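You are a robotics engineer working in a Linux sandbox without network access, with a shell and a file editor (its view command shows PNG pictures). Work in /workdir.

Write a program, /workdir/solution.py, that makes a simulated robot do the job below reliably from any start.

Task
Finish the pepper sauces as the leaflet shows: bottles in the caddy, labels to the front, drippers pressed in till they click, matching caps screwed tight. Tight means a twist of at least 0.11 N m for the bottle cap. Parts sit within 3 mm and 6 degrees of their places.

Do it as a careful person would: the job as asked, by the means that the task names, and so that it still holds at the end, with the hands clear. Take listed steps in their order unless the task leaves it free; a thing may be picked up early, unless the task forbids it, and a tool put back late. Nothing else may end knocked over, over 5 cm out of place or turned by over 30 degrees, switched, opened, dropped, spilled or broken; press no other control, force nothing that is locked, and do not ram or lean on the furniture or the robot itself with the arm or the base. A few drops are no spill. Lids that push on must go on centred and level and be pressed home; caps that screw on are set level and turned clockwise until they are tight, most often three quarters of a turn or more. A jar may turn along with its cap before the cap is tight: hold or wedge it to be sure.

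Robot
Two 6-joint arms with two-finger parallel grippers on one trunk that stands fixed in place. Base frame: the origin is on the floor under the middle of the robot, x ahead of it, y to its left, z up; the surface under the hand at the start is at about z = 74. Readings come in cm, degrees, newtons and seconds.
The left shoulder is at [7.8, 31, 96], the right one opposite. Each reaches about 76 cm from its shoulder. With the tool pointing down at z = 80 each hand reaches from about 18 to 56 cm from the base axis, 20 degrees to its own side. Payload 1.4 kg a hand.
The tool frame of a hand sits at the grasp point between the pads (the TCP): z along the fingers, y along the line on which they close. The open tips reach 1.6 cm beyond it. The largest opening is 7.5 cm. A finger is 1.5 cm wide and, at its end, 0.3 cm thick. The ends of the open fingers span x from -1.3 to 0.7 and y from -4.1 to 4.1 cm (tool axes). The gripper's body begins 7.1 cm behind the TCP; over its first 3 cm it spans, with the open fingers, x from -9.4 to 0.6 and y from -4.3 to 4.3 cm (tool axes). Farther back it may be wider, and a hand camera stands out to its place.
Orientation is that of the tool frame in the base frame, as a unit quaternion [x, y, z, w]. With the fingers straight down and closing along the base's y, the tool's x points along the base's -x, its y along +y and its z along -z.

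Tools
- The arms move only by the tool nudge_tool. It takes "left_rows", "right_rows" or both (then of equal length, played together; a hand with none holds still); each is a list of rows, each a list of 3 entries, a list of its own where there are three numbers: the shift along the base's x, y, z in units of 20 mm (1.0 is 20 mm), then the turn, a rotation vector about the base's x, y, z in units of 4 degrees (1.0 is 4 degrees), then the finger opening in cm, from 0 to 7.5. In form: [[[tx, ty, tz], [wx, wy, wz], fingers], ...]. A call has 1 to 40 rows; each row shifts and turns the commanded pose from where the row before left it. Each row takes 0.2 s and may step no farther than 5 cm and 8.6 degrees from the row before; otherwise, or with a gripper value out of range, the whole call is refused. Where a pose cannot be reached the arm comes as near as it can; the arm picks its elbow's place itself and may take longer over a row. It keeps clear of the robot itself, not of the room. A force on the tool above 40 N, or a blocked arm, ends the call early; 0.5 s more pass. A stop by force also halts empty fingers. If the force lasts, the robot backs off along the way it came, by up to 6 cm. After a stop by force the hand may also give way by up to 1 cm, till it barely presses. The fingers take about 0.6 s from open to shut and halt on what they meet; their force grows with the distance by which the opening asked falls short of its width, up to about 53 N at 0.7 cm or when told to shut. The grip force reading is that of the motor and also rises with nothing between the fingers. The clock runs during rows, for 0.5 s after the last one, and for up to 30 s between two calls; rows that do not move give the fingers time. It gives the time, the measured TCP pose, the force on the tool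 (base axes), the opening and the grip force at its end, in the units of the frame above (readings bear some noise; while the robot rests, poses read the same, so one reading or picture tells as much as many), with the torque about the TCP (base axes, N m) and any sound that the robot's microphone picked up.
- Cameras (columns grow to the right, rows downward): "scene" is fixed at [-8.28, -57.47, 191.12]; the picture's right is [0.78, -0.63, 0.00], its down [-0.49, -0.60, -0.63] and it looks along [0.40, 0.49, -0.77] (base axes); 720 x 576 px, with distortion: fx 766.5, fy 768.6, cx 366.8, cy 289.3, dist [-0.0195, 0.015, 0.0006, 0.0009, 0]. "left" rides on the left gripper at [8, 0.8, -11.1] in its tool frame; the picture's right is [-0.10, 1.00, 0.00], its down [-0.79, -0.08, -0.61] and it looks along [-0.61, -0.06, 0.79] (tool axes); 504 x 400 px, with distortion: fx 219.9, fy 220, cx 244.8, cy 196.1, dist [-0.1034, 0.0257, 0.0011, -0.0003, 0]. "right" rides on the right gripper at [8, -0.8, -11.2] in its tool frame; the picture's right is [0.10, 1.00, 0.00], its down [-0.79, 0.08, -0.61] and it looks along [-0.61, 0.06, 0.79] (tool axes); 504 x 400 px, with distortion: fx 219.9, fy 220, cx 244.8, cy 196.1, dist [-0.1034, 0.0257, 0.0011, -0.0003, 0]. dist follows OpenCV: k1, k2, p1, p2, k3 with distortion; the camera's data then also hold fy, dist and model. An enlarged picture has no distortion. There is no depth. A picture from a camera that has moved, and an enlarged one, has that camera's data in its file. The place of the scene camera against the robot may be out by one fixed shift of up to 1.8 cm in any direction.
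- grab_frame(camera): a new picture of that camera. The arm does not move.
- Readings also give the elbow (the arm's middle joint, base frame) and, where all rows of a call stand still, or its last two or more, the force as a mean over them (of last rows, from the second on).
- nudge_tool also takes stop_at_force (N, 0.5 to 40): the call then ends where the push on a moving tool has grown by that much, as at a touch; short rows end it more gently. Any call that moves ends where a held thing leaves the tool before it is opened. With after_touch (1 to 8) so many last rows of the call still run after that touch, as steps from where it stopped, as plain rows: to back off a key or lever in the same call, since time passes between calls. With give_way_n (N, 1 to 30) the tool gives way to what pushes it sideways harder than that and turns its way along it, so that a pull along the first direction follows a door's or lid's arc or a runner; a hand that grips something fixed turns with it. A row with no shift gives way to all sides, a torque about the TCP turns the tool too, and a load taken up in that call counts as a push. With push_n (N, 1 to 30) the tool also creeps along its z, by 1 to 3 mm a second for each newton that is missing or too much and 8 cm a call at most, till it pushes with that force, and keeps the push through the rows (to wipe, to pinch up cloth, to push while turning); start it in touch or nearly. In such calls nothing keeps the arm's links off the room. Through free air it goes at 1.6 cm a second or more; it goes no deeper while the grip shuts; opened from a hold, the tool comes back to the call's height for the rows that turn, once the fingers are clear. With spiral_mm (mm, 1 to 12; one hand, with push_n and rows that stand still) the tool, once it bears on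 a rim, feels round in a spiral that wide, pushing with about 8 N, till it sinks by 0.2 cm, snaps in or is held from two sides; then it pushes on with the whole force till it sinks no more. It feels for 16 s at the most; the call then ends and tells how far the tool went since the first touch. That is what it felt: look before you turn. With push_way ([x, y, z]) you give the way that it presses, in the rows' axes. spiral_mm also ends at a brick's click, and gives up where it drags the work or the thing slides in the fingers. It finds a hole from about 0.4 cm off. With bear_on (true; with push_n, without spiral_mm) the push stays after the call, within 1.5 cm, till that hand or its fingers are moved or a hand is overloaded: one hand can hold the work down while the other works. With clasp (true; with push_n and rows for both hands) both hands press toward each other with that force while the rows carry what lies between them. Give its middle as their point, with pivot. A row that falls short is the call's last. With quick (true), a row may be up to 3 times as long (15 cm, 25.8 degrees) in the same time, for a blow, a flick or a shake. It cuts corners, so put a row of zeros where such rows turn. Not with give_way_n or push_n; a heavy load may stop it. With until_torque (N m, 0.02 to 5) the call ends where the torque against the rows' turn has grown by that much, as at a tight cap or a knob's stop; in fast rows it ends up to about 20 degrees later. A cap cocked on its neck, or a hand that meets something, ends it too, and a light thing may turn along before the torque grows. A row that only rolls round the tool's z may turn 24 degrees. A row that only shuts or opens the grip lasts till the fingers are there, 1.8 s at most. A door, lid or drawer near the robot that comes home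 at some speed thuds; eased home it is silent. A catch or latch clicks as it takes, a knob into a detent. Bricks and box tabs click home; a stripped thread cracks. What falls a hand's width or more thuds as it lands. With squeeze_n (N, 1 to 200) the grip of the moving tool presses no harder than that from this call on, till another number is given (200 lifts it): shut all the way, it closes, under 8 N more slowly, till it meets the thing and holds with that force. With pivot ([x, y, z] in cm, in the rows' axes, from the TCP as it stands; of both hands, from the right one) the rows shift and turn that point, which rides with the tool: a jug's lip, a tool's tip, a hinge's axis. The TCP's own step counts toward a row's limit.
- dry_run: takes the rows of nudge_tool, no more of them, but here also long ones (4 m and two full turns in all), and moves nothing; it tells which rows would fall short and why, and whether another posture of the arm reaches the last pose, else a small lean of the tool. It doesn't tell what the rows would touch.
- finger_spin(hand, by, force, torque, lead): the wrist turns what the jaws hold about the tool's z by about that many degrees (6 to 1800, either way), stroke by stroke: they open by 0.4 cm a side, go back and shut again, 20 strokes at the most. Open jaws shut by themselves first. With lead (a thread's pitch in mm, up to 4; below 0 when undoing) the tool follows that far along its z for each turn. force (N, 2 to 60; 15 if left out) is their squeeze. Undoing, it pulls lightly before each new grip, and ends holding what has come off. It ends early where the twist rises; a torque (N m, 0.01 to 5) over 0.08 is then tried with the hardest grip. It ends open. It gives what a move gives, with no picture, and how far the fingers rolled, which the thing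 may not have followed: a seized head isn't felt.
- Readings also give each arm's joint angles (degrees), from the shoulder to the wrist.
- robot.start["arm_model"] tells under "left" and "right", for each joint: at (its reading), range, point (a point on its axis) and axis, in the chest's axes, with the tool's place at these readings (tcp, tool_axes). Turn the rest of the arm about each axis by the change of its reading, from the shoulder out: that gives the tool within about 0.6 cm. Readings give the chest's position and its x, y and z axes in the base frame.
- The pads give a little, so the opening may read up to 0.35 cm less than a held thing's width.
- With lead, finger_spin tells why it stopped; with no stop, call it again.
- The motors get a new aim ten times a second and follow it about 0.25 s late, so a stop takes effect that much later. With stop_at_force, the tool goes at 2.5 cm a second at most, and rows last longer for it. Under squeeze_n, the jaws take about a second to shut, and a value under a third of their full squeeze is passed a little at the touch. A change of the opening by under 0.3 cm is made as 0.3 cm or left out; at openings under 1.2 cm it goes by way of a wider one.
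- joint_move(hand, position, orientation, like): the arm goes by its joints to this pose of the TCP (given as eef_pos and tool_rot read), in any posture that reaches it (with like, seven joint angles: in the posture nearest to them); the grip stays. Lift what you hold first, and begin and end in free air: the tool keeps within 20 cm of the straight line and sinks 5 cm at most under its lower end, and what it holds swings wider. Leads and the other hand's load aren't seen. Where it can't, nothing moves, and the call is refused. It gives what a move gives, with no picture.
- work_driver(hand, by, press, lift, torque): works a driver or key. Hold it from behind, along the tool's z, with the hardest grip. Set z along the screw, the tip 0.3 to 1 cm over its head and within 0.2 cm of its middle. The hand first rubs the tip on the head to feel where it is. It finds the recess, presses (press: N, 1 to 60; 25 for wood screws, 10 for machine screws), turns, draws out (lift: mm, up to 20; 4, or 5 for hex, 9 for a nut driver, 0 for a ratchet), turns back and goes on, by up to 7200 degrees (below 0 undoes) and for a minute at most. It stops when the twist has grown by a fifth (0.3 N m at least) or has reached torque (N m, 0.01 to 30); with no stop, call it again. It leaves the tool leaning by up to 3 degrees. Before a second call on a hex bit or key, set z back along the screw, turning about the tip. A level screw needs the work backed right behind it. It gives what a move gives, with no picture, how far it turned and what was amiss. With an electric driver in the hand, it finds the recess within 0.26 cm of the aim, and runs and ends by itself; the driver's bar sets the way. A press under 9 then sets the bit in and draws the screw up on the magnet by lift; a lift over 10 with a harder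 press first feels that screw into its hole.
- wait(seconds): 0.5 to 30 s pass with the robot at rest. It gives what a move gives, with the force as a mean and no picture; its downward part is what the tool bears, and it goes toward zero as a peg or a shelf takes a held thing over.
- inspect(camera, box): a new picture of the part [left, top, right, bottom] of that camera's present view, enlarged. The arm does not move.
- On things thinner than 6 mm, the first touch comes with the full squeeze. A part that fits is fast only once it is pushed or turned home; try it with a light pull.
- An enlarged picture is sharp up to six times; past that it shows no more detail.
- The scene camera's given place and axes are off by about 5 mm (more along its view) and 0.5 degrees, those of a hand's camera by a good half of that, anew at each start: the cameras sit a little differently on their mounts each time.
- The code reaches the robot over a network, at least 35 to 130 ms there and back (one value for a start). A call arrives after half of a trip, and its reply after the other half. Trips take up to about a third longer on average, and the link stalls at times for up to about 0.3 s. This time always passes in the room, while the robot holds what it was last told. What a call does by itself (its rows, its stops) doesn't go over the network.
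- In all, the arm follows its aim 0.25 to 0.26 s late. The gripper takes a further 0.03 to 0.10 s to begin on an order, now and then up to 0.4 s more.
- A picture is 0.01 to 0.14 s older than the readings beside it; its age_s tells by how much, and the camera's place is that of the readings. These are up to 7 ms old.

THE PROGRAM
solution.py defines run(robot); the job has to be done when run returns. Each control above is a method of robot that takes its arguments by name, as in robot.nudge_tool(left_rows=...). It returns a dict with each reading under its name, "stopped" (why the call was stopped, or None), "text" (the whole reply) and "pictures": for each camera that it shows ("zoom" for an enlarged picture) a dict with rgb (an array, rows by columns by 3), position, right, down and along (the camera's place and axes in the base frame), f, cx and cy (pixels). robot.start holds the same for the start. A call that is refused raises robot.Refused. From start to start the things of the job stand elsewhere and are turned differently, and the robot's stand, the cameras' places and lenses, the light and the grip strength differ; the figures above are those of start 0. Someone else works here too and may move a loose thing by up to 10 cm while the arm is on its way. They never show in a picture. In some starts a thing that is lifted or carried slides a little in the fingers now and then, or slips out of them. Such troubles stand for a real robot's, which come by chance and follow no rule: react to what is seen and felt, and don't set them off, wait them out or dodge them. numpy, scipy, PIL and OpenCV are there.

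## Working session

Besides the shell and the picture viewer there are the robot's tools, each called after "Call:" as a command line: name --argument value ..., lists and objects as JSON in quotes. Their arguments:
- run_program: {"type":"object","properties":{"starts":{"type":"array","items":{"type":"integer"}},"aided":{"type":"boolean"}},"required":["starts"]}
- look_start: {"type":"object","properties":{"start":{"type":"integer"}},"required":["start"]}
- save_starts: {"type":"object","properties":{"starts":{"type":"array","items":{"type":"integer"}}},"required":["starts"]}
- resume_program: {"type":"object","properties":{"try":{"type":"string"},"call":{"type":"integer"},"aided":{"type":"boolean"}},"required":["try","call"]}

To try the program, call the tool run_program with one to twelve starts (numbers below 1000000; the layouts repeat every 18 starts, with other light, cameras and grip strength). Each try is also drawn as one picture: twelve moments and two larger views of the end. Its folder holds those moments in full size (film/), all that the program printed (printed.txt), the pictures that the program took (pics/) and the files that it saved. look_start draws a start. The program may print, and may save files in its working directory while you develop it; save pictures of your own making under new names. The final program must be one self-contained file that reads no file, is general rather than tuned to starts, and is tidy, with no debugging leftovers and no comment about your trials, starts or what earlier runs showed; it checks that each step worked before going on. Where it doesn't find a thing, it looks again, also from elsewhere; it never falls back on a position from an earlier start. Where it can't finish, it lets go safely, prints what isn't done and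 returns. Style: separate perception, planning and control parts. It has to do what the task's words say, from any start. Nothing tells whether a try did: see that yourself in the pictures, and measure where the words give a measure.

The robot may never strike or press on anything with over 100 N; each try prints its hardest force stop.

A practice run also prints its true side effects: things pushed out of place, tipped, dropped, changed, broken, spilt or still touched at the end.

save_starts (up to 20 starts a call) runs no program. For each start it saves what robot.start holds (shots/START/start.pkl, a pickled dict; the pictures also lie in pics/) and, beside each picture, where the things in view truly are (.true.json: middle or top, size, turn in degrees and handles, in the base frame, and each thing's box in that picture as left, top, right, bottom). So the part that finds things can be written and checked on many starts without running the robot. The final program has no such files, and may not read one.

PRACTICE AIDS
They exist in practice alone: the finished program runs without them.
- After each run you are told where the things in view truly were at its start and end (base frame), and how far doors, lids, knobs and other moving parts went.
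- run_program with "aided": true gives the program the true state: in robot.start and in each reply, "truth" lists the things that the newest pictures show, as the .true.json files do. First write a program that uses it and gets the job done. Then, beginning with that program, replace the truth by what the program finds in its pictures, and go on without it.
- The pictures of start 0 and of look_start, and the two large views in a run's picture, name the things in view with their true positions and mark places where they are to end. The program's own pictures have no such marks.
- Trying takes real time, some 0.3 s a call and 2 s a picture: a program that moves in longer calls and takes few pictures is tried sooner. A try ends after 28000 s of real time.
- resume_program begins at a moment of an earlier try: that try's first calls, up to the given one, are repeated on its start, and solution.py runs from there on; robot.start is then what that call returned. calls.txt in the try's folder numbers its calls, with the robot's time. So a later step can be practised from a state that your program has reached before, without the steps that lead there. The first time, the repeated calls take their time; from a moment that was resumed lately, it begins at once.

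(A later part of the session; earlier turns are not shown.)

```bash
cd /workdir; cat runs/016_start16/printed.txt | cut -c1-220 | head -24; grep wait runs/016_start16/calls.txt | tail -1
```

```text
 cap [ 0.    0.   -1.25] 4 -66.0 b -172.0 [32.9, -1.3] -83.0 h 41 [32.14 -0.6  87.82] [-0.62 -0.66  0.75] [0.03 0.03 0.01] []
level cap [-0.1   0.   -1.35] 1 -67.0 b -173.0 [32.9, -1.3] -83.0 h 40 [32.24 -0.67 87.82] [2.81 3.55 2.71] [-0.02  0.04  0.07] []
press cap [ 0.    0.1  -1.35] 1 -67.0 b -173.0 [32.9, -1.3] -83.0 h 40 [32.31 -0.59 87.7 ] [2.67 3.02 6.82] [-0.07  0.06  0.03] []
 cap [ 0.    0.   -1.35] 1 -87.0 b -173.0 [32.9, -1.3] -83.0 h 20 [32.44 -0.63 87.8 ] [2.72 2.46 6.31] [-0.04  0.02  0.04] []
 cap [ 0.    0.   -1.35] 1 -107.0 b -173.0 [32.9, -1.3] -83.0 h 0 [32.48 -0.69 87.87] [3.03 1.79 6.63] [-0.02  0.05  0.  ] []
 cap [ 0.    0.   -1.35] 2 -127.0 b -173.0 [32.9, -1.3] -83.0 h -20 [32.6  -0.7  87.94] [2.41 1.19 6.58] [-0.03  0.07  0.03] []
 cap [ 0.    0.1  -1.35] 2 -147.0 b -173.0 [32.9, -1.3] -83.0 h -39 [32.52 -0.4  88.03] [2.48 0.48 7.67] [-0.1   0.05  0.07] []
open cap [ 0.    0.   -1.35] 0 -146.0 b -173.0 [32.9, -1.3] -83.0 h -40 [32.12 -0.73 87.6 ] [-1.42 -1.63  0.14] [0.03 0.   0.02] []
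1 cap share 0.89 320 moved [-0.34  0.01 -0.12] tilt 0.6
[-0.34  0.01 -2.42]
shut cap [ 0.    0.1  -1.35] 0 -148.0 b -173.0 [32.9, -1.3] -83.0 h -231 [31.73 -0.59 87.61] [-0.69 -0.97  0.27] [ 0.   -0.05  0.01] []
press cap [ 0.1   0.1  -1.35] 0 -147.0 b -173.0 [32.9, -1.3] -83.0 h -230 [31.91 -0.65 87.52] [0.   2.01 8.77] [-0.05 -0.01 -0.04] []
 cap [ 0.    0.   -1.35] 1 -166.0 b -173.0 [32.9, -1.3] -83.0 h -250 [31.86 -0.66 87.54] [-2.02 -2.19  2.24] [-0.05  0.02  0.05] []
 cap [-0.1   0.   -1.35] 1 174.0 b -173.0 [32.9, -1.3] -83.0 h -270 [31.94 -0.53 87.56] [-1.45 -1.94  3.19] [-0.06  0.03 -0.01] []
 cap [-0.1   0.   -1.35] 2 154.0 b -173.0 [32.9, -1.3] -83.0 h 70 [32.06 -0.45 87.58] [-1.45 -2.73  2.77] [-0.04  0.02 -0.01] []
 cap [-0.1   0.   -1.35] 3 134.0 b -173.0 [32.9, -1.3] -83.0 h 50 [32.19 -0.4  87.63] [-1.25 -2.33  4.3 ] [0.   0.02 0.04] []
 cap [-0.1   0.   -1.35] 3 114.0 b -173.0 [32.9, -1.3] -83.0 h 30 [32.34 -0.44 87.69] [3.32 2.56 8.76] [-0.06 -0.02  0.04] []
 cap [-0.1  -0.1  -1.35] 4 93.0 b -173.0 [32.9, -1.3] -83.0 h 10 [32.4  -0.46 87.85] [3.41 1.8  5.7 ] [-0.06 -0.02  0.04] []
 cap [-0.2   0.   -1.35] 3 73.0 b -173.0 [32.9, -1.3] -83.0 h -10 [32.45 -0.46 87.94] [2.98 1.14 5.73] [-0.01  0.    0.01] []
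 cap [-0.2   0.1  -1.45] 3 53.0 b -173.0 [32.9, -1.3] -83.0 h -30 [32.48 -0.46 88.02] [ 2.77 -0.09  5.4 ] [-0.02  0.01  0.04] []
 cap [-0.3   0.2  -1.35] 3 33.0 b -173.0 [32.9, -1.3] -83.0 h -50 [32.38 -0.39 88.12] [ 2.72 -0.05  6.61] [-0.03  0.04  0.08] []
open cap [-0.1   0.   -1.35] 1 37.0 b -173.0 [32.9, -1.3] -83.0 h -50 [31.52 -0.77 87.6 ] [-0.71 -1.77  0.76] [-0.01 -0.03  0.  ] []
  go False False [0.23 0.1  0.1 ] [  -0.93   -0.77 -179.99] -> [ 7.57 23.05  0.48] [-43.81  29.72 -65.6 ] 
2 cap share 0.00 0 moved [0. 0. 0.] tilt 0.0
595 2911.8 s wait
```

```bash
cd /workdir; ls; ls dev dev/src runs; cat dev/src/a_geometry.py
```

```text
dev
pics
runs
shots
solution.py
start0
dev:
an2.py
an3.py
an4.py
an5.py
an6.py
an7.py
cad.pkl
cal.py
col.py
dbg.py
e1.py
e10.py
e11.py
e12.py
e13.py
e2.py
e3.py
e4.py
e5.py
e6.py
e7.py
e8.py
e9.py
fing.py
fit0.py
geo.py
kin.py
mini.py
mos.py
off.py
plat.py
reach.py
res.py
src
t1.py
xlib.py

dev/src:
a_geometry.py
b_perception.py
c_planning.py
d_control.py

runs:
002_start7
003_start16
004_start16
004_start34
004_start6
005_start16
006_start16
007_start16
008_start16
009_start16
009_start52
010_start16
011_start16
012_start16
013_start16
014_start16
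015_start16
016_start16
"""Finish the pepper sauce set: bottles into the caddy, drippers pressed in, caps screwed tight.

Lengths are in cm and angles in degrees. A pose is a 4 x 4 matrix in the base frame.
The file has five parts: geometry, perception, planning, control and the job itself.
"""
import itertools

import cv2
import numpy as np
from numpy.linalg import inv, norm
from scipy.ndimage import gaussian_filter1d
from scipy.spatial.transform import Rotation

# ======================================================================================
# Geometry: poses and the shapes of the parts and of the hand
# ======================================================================================

TABLE = 74.0
UP = np.array([0.0, 0.0, 1.0])
COLOURS = ("green", "yellow", "red")    # left to right, as on the leaflet and the caddy's strip
POCKET_PITCH, POCKET_FLOOR, CADDY_TOP = 7.5, 1.0, 4.0
BOTTLE_TOP, CAP_TOP, REST_TOP, REST_PITCH = 11.8, 3.5, 1.6, 5.0
PLUG, FLANGE, SPOUT = 0.8, 0.92, 1.71   # a dripper's frame lies on the underside of its flange
FINGERTIP = 1.6


def turn(vector):
    return Rotation.from_rotvec(np.array(vector, float), degrees=True).as_matrix()


def turn_of(matrix):
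    return Rotation.from_matrix(matrix[:3, :3]).as_rotvec(degrees=True)


def pose(position=(0, 0, 0), rotation=None):
    result = np.eye(4)
    result[:3, 3] = position
    if rotation is not None:
        result[:3, :3] = rotation
    return result


def upright(x, y, yaw=0.0, z=TABLE):
    return pose((x, y, z), turn([0, 0, yaw]))


def apply(frame, points):
    return np.asarray(points, float) @ frame[:3, :3].T + frame[:3, 3]


def shifted(frame, shift):
    return pose(shift) @ frame


def wrap(angle, period=360.0):
    return (angle + period / 2) % period - period / 2


def bearing(vector):
    return np.degrees(np.arctan2(vector[1], vector[0]))


def yaw_of(frame):
    return bearing(frame[:3, 0])


def tilt_of(frame):
    return np.degrees(np.arccos(np.clip(frame[2, 2], -1, 1)))


def apart(a, b):
    return norm(a[:2, 3] - b[:2, 3])


def hand_pose(position, heading, tilt=0.0):
    """The fingers point down, then swing forward by `tilt`; the camera trails the heading."""
    return pose(position, turn([0, 0, heading]) @ turn([0, -tilt, 0]) @ np.diag([-1.0, 1.0, -1.0]))


def heading_of(hand):
    return bearing(hand[:3, 1]) - 90.0


class Loft:
    """A solid through level sections, each a rounded rectangle.

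    A section is (z, half length, half width, corner radius, mark[, x, y]). Its mark tells how its
    rim shows in a picture: 1 as a crease, 0 only in silhouette, -1 not dependably.
    """

    def __init__(self, sections, at=(0, 0), hole=False, glass=False):
        table = np.array([(*row, 0, 0)[:7] for row in sections], float)
        table[:, 5:] += at
        self.table, self.hole, self.glass, self.sharp = table, hole, glass, table[:, 3].max() == 0
        count = 1 if self.sharp else 9
        angles = np.concatenate([np.linspace(0, np.pi / 2, count) + k * np.pi / 2 for k in range(4)])
        signs = np.repeat([[1, 1], [-1, 1], [-1, -1], [1, -1]], count, 0)
        outward = np.c_[np.cos(angles), np.sin(angles)]
        self.rings = np.array([np.c_[signs * [a - r + 1e-4, b - r + 1e-4] + r * outward + [x, y],
                                     np.full(len(angles), z)] for z, a, b, r, _, x, y in table])
        self.next = np.roll(self.rings, -1, 1)
        self.normals = np.cross(self.next[1:] - self.rings[:-1], self.rings[1:] - self.next[:-1])

    def depth(self, points):
        """How far points lie inside the solid; negative outside."""
        z, table = points[..., 2], self.table
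        a, b, r, x, y = (np.interp(z, table[:, 0], table[:, k]) for k in (1, 2, 3, 5, 6))
        dx, dy = np.abs(points[..., 0] - x) - a + r, np.abs(points[..., 1] - y) - b + r
        side = r - np.hypot(np.maximum(dx, 0), np.maximum(dy, 0)) - np.minimum(np.maximum(dx, dy), 0)
        return np.minimum(side, np.minimum(z - table[0, 0], table[-1, 0] - z + self.hole))

    def edges(self, eye):
        """Starts and ends of the silhouette and crease segments, seen from `eye`."""
        facing = np.einsum("ijk,ijk->ij", self.normals, eye - self.rings[:-1]) > 0
        row = np.ones((1, facing.shape[1]), bool)
        faces = np.vstack([row & (eye[2] < self.table[0, 0]), facing, row & (eye[2] > self.table[-1, 0])])
        mark = self.table[:, 4:5]
        rim = ((faces[:-1] != faces[1:]) & (mark >= 0)) | ((faces[:-1] | faces[1:]) & (mark > 0))
        before = np.roll(facing, 1, 1)
        side = (facing | before) if self.sharp else (facing != before)
        if self.hole:
            rim, side = row & (mark > 0), side & False
        return (np.vstack([self.rings[rim], self.rings[:-1][side]]),
                np.vstack([self.next[rim], self.rings[1:][side]]))


class Shape:
    """A union of lofts, less the lofts that are holes."""

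    def __init__(self, *lofts):
        self.lofts = lofts
        self.solids = [loft for loft in lofts if not loft.hole]
        self.corners = np.vstack([loft.rings.reshape(-1, 3) for loft in self.solids])
        self.middle = (self.corners.min(0) + self.corners.max(0)) / 2
        self.radius = norm(self.corners - self.middle, axis=1).max()

    def depth(self, points):
        depth = np.max([loft.depth(points) for loft in self.solids], 0)
        for loft in self.lofts:
            if loft.hole:
                depth = np.minimum(depth, -loft.depth(points))
        return depth

    def edges(self, eye):
        starts, ends = zip(*(loft.edges(eye) for loft in self.lofts))
        return np.vstack(starts), np.vstack(ends)


def circle(z, radius, mark=0):
    return z, radius, radius, radius, mark


def dripper_head(at=(0, 0), z=0.0):
    return (Loft([circle(z, 1.0), circle(z + FLANGE, 1.0, 1)], at),
            Loft([circle(z + FLANGE, 0.47, -1), circle(z + SPOUT, 0.31, 1)], at),
            Loft([circle(z + SPOUT - 0.2, 0.11), circle(z + SPOUT, 0.11, 1)], at, hole=True))


def hand_shape(opening):
    """The two fingers and the gripper's body, in the tool frame."""
    profile = ((-7.5, -9.4, 2.2), (-5.2, -6.0, 2.2), (-3.0, -3.5, 1.3), (-1.3, -2.2, 0.6), (1.6, -0.35, 0.25))
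    fingers = [Loft([(z, (0.58 - back) / 2, thick / 2, 0, 0, (0.58 + back) / 2, sign * (opening + thick) / 2)
                     for z, back, thick in profile]) for sign in (-1, 1)]
    return Shape(*fingers, Loft([(-11.0, 5.0, 5.6, 0, 0, -4.4, 0), (-6.0, 4.1, 5.6, 0, 0, -3.5, 0)]))


CADDY = Shape(Loft([(0, 11.8, 4.0, 0, -1), (CADDY_TOP, 11.8, 4.0, 0, 1)]),
              *(Loft([(POCKET_FLOOR, 2.07, 2.07, 0, 0), (3.77, 2.07, 2.07, 0, 1), (CADDY_TOP, 2.25, 2.25, 0, 1)],
                     (k * POCKET_PITCH, 0), hole=True) for k in (-1, 0, 1)))
NECK = Shape(Loft([circle(9.0, 1.113, -1), circle(10.44, 1.113, -1)]),
             Loft([circle(10.44, 1.113, 1), circle(BOTTLE_TOP, 1.113, 1)], glass=True),
             Loft([circle(11.0, 0.635), circle(BOTTLE_TOP, 0.635, 1)], hole=True))
BOTTLE = Shape(Loft([(0, 1.97, 1.97, 0.5, 0), (7.8, 1.97, 1.97, 0.5, 0), (9.48, 0.79, 0.79, 0.17, -1)]), *NECK.lofts)
CAP = Shape(Loft([circle(0, 1.495), circle(3.33, 1.495, 1), circle(CAP_TOP, 1.35, 1)]))
DRIPPER = Shape(*dripper_head())
PLUGGED = Shape(*BOTTLE.solids, *dripper_head(z=BOTTLE_TOP))
REST = Shape(Loft([(0, 7.5, 2.0, 0, -1), (REST_TOP, 7.5, 2.0, 0, 1)]))
```

```bash
cd /workdir; cat dev/src/b_perception.py
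```

```text
# ======================================================================================
# Perception: colour masks, coarse matching and edge fitting of the known shapes
# ======================================================================================

USUAL_WOOD = np.array([0.15, 0.26, 5.12])


def chroma(rgb):
    """Log red over green, log green over blue, and log brightness."""
    log = np.log(cv2.GaussianBlur(rgb, (0, 0), 0.8).astype(np.float32) + 8)
    return np.dstack([log[..., 0] - log[..., 1], log[..., 1] - log[..., 2], log.mean(2)])


def camera_pose(picture):
    axes = np.array([picture["right"], picture["down"], picture["along"]]).T
    return pose(picture["position"], Rotation.from_matrix(axes).as_matrix())


class View:
    """A picture without distortion and the pose of its camera. Colours count from the table's wood."""

    def __init__(self, picture, frame, wood=USUAL_WOOD):
        self.rgb, self.frame = np.ascontiguousarray(picture["rgb"]), frame
        self.f, self.centre = float(picture["f"]), np.array([picture["cx"], picture["cy"]], float)
        self.size = np.array(self.rgb.shape[1::-1])
        self.blind = np.zeros(self.rgb.shape[:2], np.uint8)
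        if "dist" in picture:
            lens = np.array([[self.f, 0, self.centre[0]], [0, self.f, self.centre[1]], [0, 0, 1]])
            raw = lens.copy()
            raw[1, 1] = picture.get("fy", self.f)
            self.rgb = cv2.undistort(self.rgb, raw, np.asarray(picture["dist"], float), None, lens)
        self.log = np.log(self.rgb.astype(np.float32) + 20)
        self.tint = chroma(self.rgb) - np.asarray(wood, np.float32)

    @property
    def eye(self):
        return self.frame[:3, 3]

    def project(self, points):
        local = (np.asarray(points) - self.eye) @ self.frame[:3, :3]
        return self.f * local[..., :2] / np.maximum(local[..., 2:], 0.5) + self.centre

    def ray(self, pixels):
        flat = (np.asarray(pixels, float) - self.centre) / self.f
        return np.concatenate([flat, np.ones(flat.shape[:-1] + (1,))], -1) @ self.frame[:3, :3].T

    def on_level(self, pixels, z):
        ray = self.ray(pixels)
        return self.eye + ray * (z - self.eye[2]) / np.minimum(ray[..., 2:], -1e-3)

    def lookup(self, image, points):
        """The image's values at points in space, and which of the points are in open view."""
        pixels = np.rint(self.project(points)).astype(int)
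        inside = ((pixels >= 3) & (pixels < self.size - 3)).all(-1)
        x, y = np.moveaxis(np.clip(pixels, 0, self.size - 1), -1, 0)
        return image[y, x], inside & (self.blind[y, x] == 0)

    def silhouette(self, shape, frame, glass=1):
        image = np.zeros(self.blind.shape, np.uint8)
        for loft in shape.solids:
            rings = np.clip(self.project(apply(frame, loft.rings)), -5000, 5000)
            for band in zip(rings[:-1], rings[1:]):
                hull = cv2.convexHull(np.rint(np.vstack(band)).astype(np.int32))
                cv2.fillConvexPoly(image, hull, glass if loft.glass else 1)
        return image

    def mask(self, colour):
        a, b, light = np.moveaxis(self.tint, 2, 0)
        if colour == "green":
            return (a < -0.19) & (b > -0.08) & (a < b - 0.3)
        if colour == "yellow":
            return (a > -0.15) & (a < 0.36) & (b > 0.28) & (b > 1.8 * a + 0.12)
        if colour == "red":
            return (a > 0.33) & (b < 0.9 * a - 0.27)
        if colour == "brown":
            return (a > 0.09) & (a < 0.55) & (b > 0.9 * a - 0.27) & (b < 1.2 * a + 0.07)
        if colour == "white":
            return (a < -0.03) & (a > -0.25) & (b < -0.07) & (light > -0.75)
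        if colour == "wood":
            return (np.abs(a - 0.01) < 0.08) & (b > -0.1) & (b < 0.2) & (light > -0.9)
        return (light < -0.7) & (a < 0.1) & (b < 0.1)       # the robot's black


def wood_colour(view):
    """The table's colour for this camera, from the stretch of it in front of the robot."""
    grid = np.stack(np.meshgrid(np.arange(30, 60.0), np.arange(-40, 40.0), [TABLE]), -1).reshape(-1, 3)
    tint, seen = view.lookup(view.tint, grid)
    wood = tint[seen & (np.abs(tint[:, 0]) < 0.15) & (np.abs(tint[:, 1] - 0.03) < 0.16) & (tint[:, 2] > -0.8)]
    return USUAL_WOOD + (np.median(wood, 0) if len(wood) > 40 else 0)


def visible_edges(view, shape, frame, others, spacing=4.0):
    """Points along the shape's edges that nothing hides, with the edges' directions."""
    eye = apply(inv(frame), view.eye)
    starts, ends = shape.edges(eye)
    lengths = norm(view.project(apply(frame, ends)) - view.project(apply(frame, starts)), axis=1).clip(1e-6, 2000)
    run = np.r_[0, np.cumsum(lengths)]
    at = np.arange(spacing / 2, run[-1], spacing)
    index = np.searchsorted(run, at) - 1
    along = (ends - starts)[index]
    points = starts[index] + along * ((at - run[index]) / lengths[index])[:, None]
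    shown = view.lookup(view.blind, apply(frame, points))[1]
    points, along = points[shown], along[shown]
    toward = (eye - points) / norm(eye - points, axis=1, keepdims=True)
    sight = points[:, None] + toward[:, None] * np.r_[0, np.geomspace(0.1, 14, 30)][:, None]
    hidden = (shape.depth(sight) > 0.03).any(1)
    for other, other_frame in others:
        hidden |= (other.depth(apply(inv(other_frame) @ frame, sight)) > 0.03).any(1)
    return points[~hidden], along[~hidden] / norm(along[~hidden], axis=1, keepdims=True)


def edge_pixels(view, frame, points, along):
    """Where edge points lie in the picture, and the directions across their edges."""
    pixels = view.project(apply(frame, points))
    tangents = view.project(apply(frame, points + 0.01 * along)) - pixels
    return pixels, tangents[:, ::-1] * [1, -1] / (norm(tangents, axis=1, keepdims=True) + 1e-12)


def edge_strength(slope):
    """A change of colour counts for more than one of brightness, which a shadow also makes."""
    grey = slope.mean(-1, keepdims=True)
    return np.sqrt(grey[..., 0] ** 2 + 3 * ((slope - grey) ** 2).sum(-1))


def profiles(image, pixels, normals, steps):
    """The image across each of the points, averaged a little way along the edge."""
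    tangents = normals[:, ::-1] * [1, -1]
    grid = (pixels[:, None, None] + normals[:, None, None] * steps[:, None, None]
            + tangents[:, None, None] * np.arange(-2.0, 3.0)[:, None]).astype(np.float32).reshape(len(pixels), -1, 2)
    values = cv2.remap(np.float32(image), grid[..., 0], grid[..., 1], cv2.INTER_LINEAR, borderMode=cv2.BORDER_REPLICATE)
    return values.reshape(len(pixels), len(steps), 5, -1).mean(2)


def edge_peaks(view, pixels, normals, reach, mask=None, expected=None):
    """Offsets and strengths of the edges across each point: those of the picture, or those of a
    mask that run the same way round as the expected one's."""
    steps = np.arange(-reach - 3, reach + 4.0)
    slope = gaussian_filter1d(profiles(view.log if mask is None else mask, pixels, normals, steps),
                              1.0, 1, order=1, mode="nearest")
    if mask is None:
        strength = edge_strength(slope)
    else:
        sense = np.rint(np.diff(profiles(expected, pixels, normals, np.array([-2.5, 2.5]))[..., 0]))
        strength = 0.25 * np.maximum(slope[..., 0] * sense, 0)
    before, here, after = strength[:, 2:-4], strength[:, 3:-3], strength[:, 4:-2]
    offsets = steps[3:-3] + 0.5 * (before - after) / np.minimum(before - 2 * here + after, -1e-6)
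    return offsets, np.where((here > before) & (here >= after) & (here > 0.012), here, 0)


class Fit:
    """A fitted pose, with the share and the number of the edge points that the picture bears out."""

    def __init__(self, frame, share=0.0, count=0, spread=None):
        self.frame, self.share, self.count = frame, share, count
        self.spread = np.full(6, 9.0) if spread is None else spread


def fit_edges(view, shape, guess, slack, reaches=(5, 3, 3), others=(), mask=None, rough=()):
    """Move the shape till its edges lie on the picture's. `slack` is the doubt in the guess: three
    shifts and three turns, in the shape's own axes. The `rough` reaches first seek a mask's outline."""
    axes = np.kron(np.eye(2), guess[:3, :3])
    prior = axes @ np.diag(np.r_[slack[:3], np.radians(slack[3:])] ** -2.0) @ axes.T
    frame = guess
    for stage, reach in enumerate((*rough, *reaches)):
        points, along = visible_edges(view, shape, frame, others)
        if len(points) < 10:
            return Fit(frame)
        pixels, normals = edge_pixels(view, frame, points, along)
        outline = (mask, view.silhouette(shape, frame, glass=0)) if stage < len(rough) else ()
        offsets, strengths = edge_peaks(view, pixels, normals, reach, *outline)
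        for width in np.geomspace(0.6 * reach, max(0.25 * reach, 0.7), 4):
            world, middle = apply(frame, points), apply(frame, shape.middle)
            gaps = offsets - ((view.project(world) - pixels) * normals).sum(1, keepdims=True)
            votes = np.sqrt(np.minimum(strengths / 0.08, 1)) * np.exp(-0.5 * (gaps / width) ** 2)
            best = np.arange(len(points)), votes.argmax(1)
            gap, vote = gaps[best], votes[best]
            local = (world - view.eye) @ view.frame[:3, :3]
            pull = np.c_[normals, -(normals * local[:, :2]).sum(1) / local[:, 2]] * view.f / local[:, 2:]
            pull = pull @ view.frame[:3, :3].T
            jacobian = np.c_[pull, np.cross(world - middle, pull)]
            weighted = jacobian.T * vote / (2 * width) ** 2
            back = np.r_[apply(guess, shape.middle) - middle, np.radians(turn_of(guess @ inv(frame)))]
            normal = weighted @ jacobian + prior
            step = np.linalg.solve(normal, weighted @ gap + prior @ back)
            rotation = turn(np.degrees(step[3:])) @ frame[:3, :3]
            frame = pose(middle + step[:3] - rotation @ shape.middle, rotation)
    good = (vote > 0.1) & (np.abs(gap) < 1.3)
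    spread = np.sqrt(np.diag(inv(normal)))
    return Fit(frame, good.mean(), good.sum(), np.r_[spread[:3], np.degrees(spread[3:])])


def match_edges(view, shape, guess, radius, depth, others=()):
    """Try every place within `radius` across the view and `depth` along it, and give the one at
    which the shape's edges meet the most edges of the picture."""
    points, along = visible_edges(view, shape, guess, others)
    if len(points) < 10:
        return guess
    middle = apply(guess, points.mean(0))
    distance = (middle - view.eye) @ view.frame[:3, 2]
    scale = min(1.0, 32 * distance / view.f)
    image = cv2.GaussianBlur(cv2.resize(view.log, None, fx=scale, fy=scale, interpolation=cv2.INTER_AREA), (0, 0), 0.9)
    down, right = np.gradient(image, axis=(0, 1))
    pad, maps = int(radius * view.f / distance * scale) + 1, []
    for angle in np.arange(8) * np.pi / 8:
        strength = np.sqrt(np.minimum(edge_strength(right * np.cos(angle) + down * np.sin(angle)) / 0.06, 1))
        maps.append(np.pad(np.float32(strength - cv2.GaussianBlur(strength, (0, 0), 3.0)), pad + 20))
    pixels, normals = edge_pixels(view, guess, points, along)
    bins = np.rint(np.arctan2(normals[:, 1], normals[:, 0]) * 8 / np.pi).astype(int) % 8
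    centre, best = view.project(middle), (-np.inf,)
    offsets = np.arange(-pad, pad + 1.0)
    penalty = 0.02 * len(points) * np.add.outer(offsets ** 2, offsets ** 2) / pad ** 2
    for closer in np.linspace(-depth, depth, 2 * int(np.ceil(depth / 0.25)) + 1):
        grown = centre + (pixels - centre) * distance / (distance - closer)
        corners = np.clip(np.rint((grown + 0.5) * scale - 0.5).astype(int) + 20, 0, np.array(image.shape[1::-1]) + 39)
        score = sum(maps[k][y:y + 2 * pad + 1, x:x + 2 * pad + 1] for k, (x, y) in zip(bins, corners)) - penalty
        y, x = np.unravel_index(score.argmax(), score.shape)
        best = max(best, (score[y, x], closer, x - pad, y - pad))
    _, closer, *moved = best
    return shifted(guess, view.eye + view.ray(centre + np.array(moved) / scale) * (distance - closer) - middle)


def match_mask(view, shape, guess, mask, radius, others=()):
    """Slide the shape over its level, by up to `radius`, to where its silhouette best covers the
    mask and its surroundings do not. Gives the pose and a score from -1 to 1."""
    middle = apply(guess, shape.middle)
    per_cm = view.f / max(norm(middle - view.eye), 1.0)
    evidence = np.where(view.blind > 0, 0, 2.0 * mask - 1).astype(np.float32)
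    inside = view.silhouette(shape, guess, glass=0)
    for other, other_frame in others:
        if norm(apply(other_frame, other.middle) - view.eye) < norm(middle - view.eye):
            evidence[view.silhouette(other, other_frame) > 0] = 0
    scale = min(1.0, 7.0 / per_cm * max(1.0, 3.0 / shape.radius))
    evidence, inside = (cv2.resize(image.astype(np.float32), None, fx=scale, fy=scale, interpolation=cv2.INTER_AREA)
                        for image in (evidence, inside))
    if inside.sum() < 6:
        return guess, -1.0
    band = 2 * max(2, int(0.25 * np.sqrt(inside.sum()) ** 0.85)) + 1
    around = cv2.dilate(inside, np.ones((band, band))) - inside
    kernel = 0.6 * inside / inside.sum() - 0.4 * around / max(around.sum(), 1)
    x, y, w, h = cv2.boundingRect((kernel != 0).astype(np.uint8))
    pad = int(radius * per_cm * scale) + 1
    window = cv2.copyMakeBorder(evidence, pad, pad, pad, pad, cv2.BORDER_CONSTANT)[y:y + h + 2 * pad, x:x + w + 2 * pad]
    _, score, _, where = cv2.minMaxLoc(cv2.matchTemplate(window, kernel[y:y + h, x:x + w], cv2.TM_CCORR))
    moved = view.on_level(view.project(middle) + (np.array(where) - pad) / scale, middle[2])
    return shifted(guess, moved - middle), score


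def fingertip_rays(view, tips):
    """The directions in which the two open fingertips are seen, or None against a dark background."""
    rays = []
    for tip in view.project(tips):
        half = int(view.f * 0.06)
        left, top = np.rint(tip - half).astype(int)
        light = view.tint[max(top, 0):top + 2 * half, max(left, 0):left + 2 * half, 2]
        if light.shape != (2 * half, 2 * half):
            return None
        dark, bright = np.percentile(light[-half // 2:], 8), np.median(light[:half])
        level = np.log((np.exp(dark) + np.exp(bright)) / 2)
        _, labels, stats, _ = cv2.connectedComponentsWithStats((light < min(level, dark + 0.6)).astype(np.uint8))
        finger = np.bincount(labels[-1], minlength=2)[1:].argmax() + 1
        if bright - dark < 0.7 or finger >= len(stats) or stats[finger, cv2.CC_STAT_TOP] < 3:
            return None
        rows, columns = np.nonzero(labels == finger)
        apex = rows <= rows.min() + view.f * 0.004
        if np.ptp(columns[apex]) > view.f * 0.025:
            return None
        rays.append(view.ray([left + columns[apex].mean(), top + rows.min() - 0.5]))
    return rays
```

```bash
cd /workdir; cat dev/src/c_planning.py dev/src/d_control.py
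```

```text
# ======================================================================================
# Planning: what the arms can reach, and ways that keep clear of things
# ======================================================================================

JOINTS = [0, 1, 3, 4, 5, 6]     # the arm model lists a seventh joint, which is fixed


class Kinematics:
    """One arm's joints, built from the robot's own model."""

    def __init__(self, model, chest):
        self.rest = np.array(model["at"])[JOINTS]
        self.low, self.high = np.array(model["range"])[JOINTS].T
        self.points = apply(chest, np.array(model["point"])[JOINTS])
        axes = np.array(model["axis"])[JOINTS] @ chest[:3, :3].T
        self.axes = axes / norm(axes, axis=1, keepdims=True)
        self.tool = chest @ pose(model["tcp"], Rotation.from_matrix(np.array(model["tool_axes"]).T).as_matrix())
        self.shoulder = self.points[0]

    def forward(self, joints):
        """The tool's pose, and its shift and turn per degree of each joint."""
        rotation, shift, points, axes = np.eye(3), np.zeros(3), [], []
        for point, axis, own in zip(self.points, self.axes, turn(self.axes * (joints - self.rest)[:, None])):
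            points.append(rotation @ point + shift)
            axes.append(rotation @ axis)
            shift, rotation = shift + rotation @ (point - own @ point), rotation @ own
        tool = pose(shift, rotation) @ self.tool
        return tool, np.vstack([np.radians(np.cross(axes, tool[:3, 3] - points)).T, np.transpose(axes)])

    def inverse(self, target, seed=None):
        """Joints for a pose, or None where it is out of reach."""
        joints, scale = (self.rest if seed is None else seed), np.array([1, 1, 1, 0.35, 0.35, 0.35])
        for _ in range(30):
            tool, jacobian = self.forward(joints)
            error = scale * np.r_[target[:3, 3] - tool[:3, 3], turn_of(target @ inv(tool))]
            if norm(error) < 0.003:
                return joints
            jacobian = jacobian * scale[:, None]
            step = np.linalg.solve(jacobian.T @ jacobian + 1e-4 * np.eye(6), jacobian.T @ error)
            joints = np.clip(joints + step * min(1.0, 25 / np.abs(step).max()), self.low, self.high)
        return None

    def margin(self, joints):
        """Degrees left to the nearest joint limit; a nearly straight elbow counts as one."""
        if joints is None:
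            return -90.0
        return min((joints - self.low).min(), (self.high - joints).min(), joints[2] - self.low[2] - 12)

    def radial(self, point):
        return bearing(np.asarray(point)[:2] - self.shoulder[:2])


# ======================================================================================
# Control: moving the soft arms, and their cameras
# ======================================================================================

FRICTION = np.array([0.4, 1.0, 0.85, 0.62, 0.5, 0.52])  # degrees that an aim leads before a joint follows
SLIP = np.array([0.15, 0.25, 0.3, 0.2, 0.18, 0.2])      # how unevenly it follows then
SHOULDER, OPEN = 1, 7.5


class Arm:
    """One arm. Its readings are off by a lean and a height that it learns from what its camera sees."""

    def __init__(self, robot, side):
        start = robot.start
        self.robot, self.side = robot, side
        chest = pose(start["chest position"], np.array(start["chest axes"]).T)
        self.kinematics = Kinematics(start["arm_model"][side], chest)
        self.joints, self.lead = self.kinematics.rest, np.zeros(6)
        self.error, self.doubt = np.zeros(4), np.diag([2.5, 2.5, 3.0, 0.8]) ** 2
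        self.opening, self.sounds = OPEN, ""
        self.take(start)
        picture = start["pictures"][side]
        self.given_mount = self.mount = inv(self.kinematics.tool) @ camera_pose(picture)
        self.lens = picture["f"], np.array([picture["cx"], picture["cy"]]), np.array(picture["rgb"].shape[1::-1])
        self.wood = wood_colour(View(picture, camera_pose(picture)))
        self.calibrated = False

    # ---- readings ----

    def take(self, reply):
        side = self.side
        self.width, self.stopped = reply[side + "_grip_width"], reply["stopped"]
        self.force = np.array(reply.get(side + "_mean force", reply[side + "_force"]))
        self.torque = np.array(reply[side + "_torque"])
        self.text = reply["text"]
        self.note_pose(pose(reply[side + "_eef_pos"], Rotation.from_quat(reply[side + "_tool_rot"]).as_matrix()),
                       np.array(reply[side + "_joint angles"])[JOINTS])

    def note_pose(self, read, seed):
        joints = self.kinematics.inverse(read, seed)
        joints = seed if joints is None else joints
        self.lead = self.lead - (joints - self.joints)
        self.read, self.joints = read, joints

    def lean_terms(self, tool):
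        """The tool's turn for each of the errors: about the arm's radius, across it, and in roll."""
        return np.c_[turn([0, 0, self.kinematics.radial(apply(tool, [-4.5, 0, -16]))])[:, :2], tool[:3, 2]]

    def corrected(self, tool, sign=1):
        lean = turn(sign * self.lean_terms(tool) @ self.error[:3])
        return pose(tool[:3, 3] + sign * self.error[3] * UP, lean @ tool[:3, :3])

    @property
    def pose(self):
        return self.corrected(self.read)

    def solve(self, target, seed=None):
        return self.kinematics.inverse(self.corrected(target, -1), seed)

    def learn(self, fit, level):
        """Refine the errors from a thing that truly stands upright at `level`; gives its pose anew."""
        in_hand = inv(self.pose) @ fit.frame
        terms, lever = self.lean_terms(self.read), fit.frame[:3, 3] - self.pose[:3, 3]
        rows = np.zeros((3, 4))
        rows[:2, :3] = terms[:2]
        rows[2] = np.r_[np.radians(np.cross(terms.T, lever))[:, 2], 1]
        seen = np.r_[np.degrees(np.cross(fit.frame[:3, 2], UP))[:2], level - fit.frame[2, 3]]
        noise = np.diag(np.r_[0.4 + 2 * fit.spread[3:5], 0.15 + 2 * fit.spread[2]] ** 2)
        self.doubt = self.doubt + np.diag([0.3, 0.3, 0.05, 0.12]) ** 2
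        gain = self.doubt @ rows.T @ inv(rows @ self.doubt @ rows.T + noise)
        self.error, self.doubt = self.error + gain @ seen, self.doubt - gain @ rows @ self.doubt
        return self.pose @ in_hand

    # ---- pictures ----

    def view(self, points=None, border=1.0):
        """A picture enlarged round the points, with the hand's own parts marked as blind."""
        f, centre, size = self.lens
        low, high = np.zeros(2), size * [1.0, 0.8]
        if points is not None:
            local = apply(inv(self.pose @ self.mount), points)
            depth = np.maximum(local[:, 2:], 3.0)
            pixels, pad = f * local[:, :2] / depth + centre, f * border / depth
            half = np.maximum(((pixels + pad).max(0) - (pixels - pad).min(0)) / 2, 30)
            middle = ((pixels + pad).max(0) + (pixels - pad).min(0)) / 2
            half = np.minimum(half, size / 2)
            middle = np.clip(middle, half, size - half)
            low, high = middle - half, middle + half
        picture = self.robot.inspect(camera=self.side, box=np.r_[low, high].tolist())["pictures"]["zoom"]
        self.note_pose(camera_pose(picture) @ inv(self.given_mount), self.joints)
        view = View(picture, self.pose @ self.mount, self.wood)
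        grow = 2 * int(view.f * (0.004 if self.calibrated else 0.025) + 2) + 1
        view.blind = cv2.dilate(view.silhouette(hand_shape(self.width), self.pose), np.ones((grow, grow), np.uint8))
        return view

    def calibrate(self):
        """Find where the camera truly sits on the hand, from the tips of the open fingers."""
        in_hand = [[0.52, sign * (self.width / 2 + 0.13), FINGERTIP] for sign in (-1, 1)]
        view = self.view(apply(self.pose, in_hand), 1.5)
        tips = apply(self.pose, in_hand)
        rays = fingertip_rays(view, tips)
        if rays is not None:
            across = [np.eye(3) - np.outer(ray, ray) / (ray @ ray) for ray in rays]
            eye = np.linalg.solve(sum(across), sum(a @ tip for a, tip in zip(across, tips)))
            miss = norm(across[0] @ (eye - tips[0]))
            place = apply(inv(self.pose), eye)
            if miss < 0.08 and norm(place - self.given_mount[:3, 3]) < 1.2:
                self.mount, self.calibrated = pose(place, self.mount[:3, :3]), True
        return self.calibrated

    # ---- moves ----

    def send(self, aims, sense=None, still=3, **options):
        """Lead the joints through the aims, one row each. `sense` tells which way the joints then
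        run through free air: what they lag beyond their friction is sag, and is made up for from then on."""
        start = self.joints
        poses = [self.kinematics.forward(aim)[0] for aim in [start + self.lead, *aims]]
        rows = []
        for a, b in zip(poses, poses[1:]):
            shift, spin = b[:3, 3] - a[:3, 3], turn_of(b @ inv(a))
            parts = int(max(norm(shift) / 4.9, norm(spin) / 8.5)) + 1
            rows += [[(shift / parts / 2).tolist(), (spin / parts / 4).tolist(), self.opening]] * parts
        rows += [[[0, 0, 0], [0, 0, 0], self.opening]] * still
        if aims:
            self.lead = aims[-1] - start
        for first in range(0, len(rows), 40):
            self.take(self.robot.nudge_tool(**{self.side + "_rows": rows[first:first + 40]}, **options))
            if self.stopped:
                self.lead = np.zeros(6)
                return False
        if sense is not None:
            moved = (sense != 0) & (np.abs(self.joints - start) > 0.3)
            self.lead = np.clip(self.lead + 0.6 * moved * (sense * FRICTION - self.lead), -1.7 * FRICTION, 1.7 * FRICTION)
        return True

    def follow(self, path, free=True, **options):
        """Go through joint positions, each aim leading by the friction that its joint has to overcome."""
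        aims, last, sense, run = [], self.joints, np.clip(self.lead / FRICTION, -0.6, 0.6), np.zeros(6)
        for joints in path:
            step = np.where(np.abs(joints - last) > SLIP, joints - last, 0)
            run = np.where(step * run < 0, step, run + step)
            sense, last = np.where(step != 0, np.sign(step), sense), last + step
            aims.append(last + sense * FRICTION)
        aims[-1] = aims[-1] + (path[-1] - last) * (run != 0)
        return self.send(aims, np.sign(run) * (np.abs(run) > 0.8) if free else None, **options)

    def line(self, target, step=2.5, **options):
        """Go straight to a pose, with gentle ends."""
        start = self.pose
        spin = turn_of(target @ inv(start))
        count = int(1.4 * max(norm(target[:3, 3] - start[:3, 3]) / step, norm(spin) / 7.0)) + 1
        path, joints = [], self.joints
        for share in np.arange(1, count + 1) / count:
            share -= 0.4 * np.sin(2 * np.pi * share) / (2 * np.pi)
            between = pose(start[:3, 3] * (1 - share) + target[:3, 3] * share, turn(spin * share) @ start[:3, :3])
            joints = self.solve(between, joints)
            if joints is None:
                return False
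            path.append(joints)
        return self.follow(path, **options)

    def miss(self, target, point):
        """How far a point riding on the tool, and the tool's turn, are from their target."""
        return apply(target, point) - apply(self.pose, point), turn_of(target @ inv(self.pose))

    def jacobian(self, point):
        jacobian = self.kinematics.forward(self.joints)[1]
        jacobian[:3] += np.radians(np.cross(jacobian[3:].T, self.pose[:3, :3] @ point)).T
        return jacobian

    def jog(self, step, free=True, **options):
        """Move some joints a little; the others are eased, so that no jolt shakes them loose."""
        sense = np.sign(step)
        urge = np.maximum(FRICTION + np.abs(step), np.minimum(self.lead * sense, 1.7 * FRICTION) + np.maximum(np.abs(step), 0.2))
        aim = self.joints + np.where(step == 0, np.clip(self.lead, -0.3 * FRICTION, 0.3 * FRICTION), sense * urge)
        start = self.joints + self.lead
        count = int(np.abs(step).max() / 0.6) + 1
        first = aim - step * (1 - 1 / count)
        aims = [first + (aim - first) * k / max(count - 1, 1) for k in range(count)]
        return self.send(aims, sense if free else None, **options)

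    def trim(self, target, point=(0, 0, 0), height=0.25, free=True):
        """One fine step, by as few joints as will do, for each of them sticks and slips.
        `height` is how much an error in height counts beside one across."""
        weights = np.array([1, 1, height, 0.045, 0.045, 0.045])
        jacobian, wanted = self.jacobian(point) * weights[:, None], np.concatenate(self.miss(target, point)) * weights
        choices = []
        for used in itertools.product((False, True), repeat=6):
            step, used = np.zeros(6), np.array(used)
            step[used] = np.linalg.lstsq(jacobian[:, used], wanted, rcond=None)[0]
            if used.any():
                choices.append((norm(jacobian @ step - wanted) ** 2 + norm(jacobian * SLIP * used) ** 2, step))
        return self.jog(min(choices, key=lambda choice: choice[0])[1], free)

    def settle(self, target, point=(0, 0, 0), across=0.08, height=0.25, tries=8, free=True):
        """Trim till the readings put the point within `across` sideways and `height` up or down."""
        for self.trims in range(tries + 1):
            shift, spin = self.miss(target, point)
            if norm(shift[:2]) < across and abs(shift[2]) < height and norm(spin) < 2.0:
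                return True
            if self.trims == tries or not self.trim(target, point, across / height, free):
                break
        return False

    def arc(self, point):
        """Where a point riding on the tool goes for each cm that the shoulder alone lowers it."""
        way = self.jacobian(point)[:3, SHOULDER]
        return way / -way[2]

    def lower(self, depth, point=(0, 0, 0), **options):
        """Lower by the shoulder alone: with the other joints at rest, the path is a sure one."""
        step = np.zeros(6)
        step[SHOULDER] = -depth / self.jacobian(point)[2, SHOULDER]
        return self.jog(step, **options)

    def grip(self, opening, squeeze=None):
        self.opening = float(opening)
        self.send([], still=4, **({} if squeeze is None else {"squeeze_n": squeeze}))
        return self.width
```

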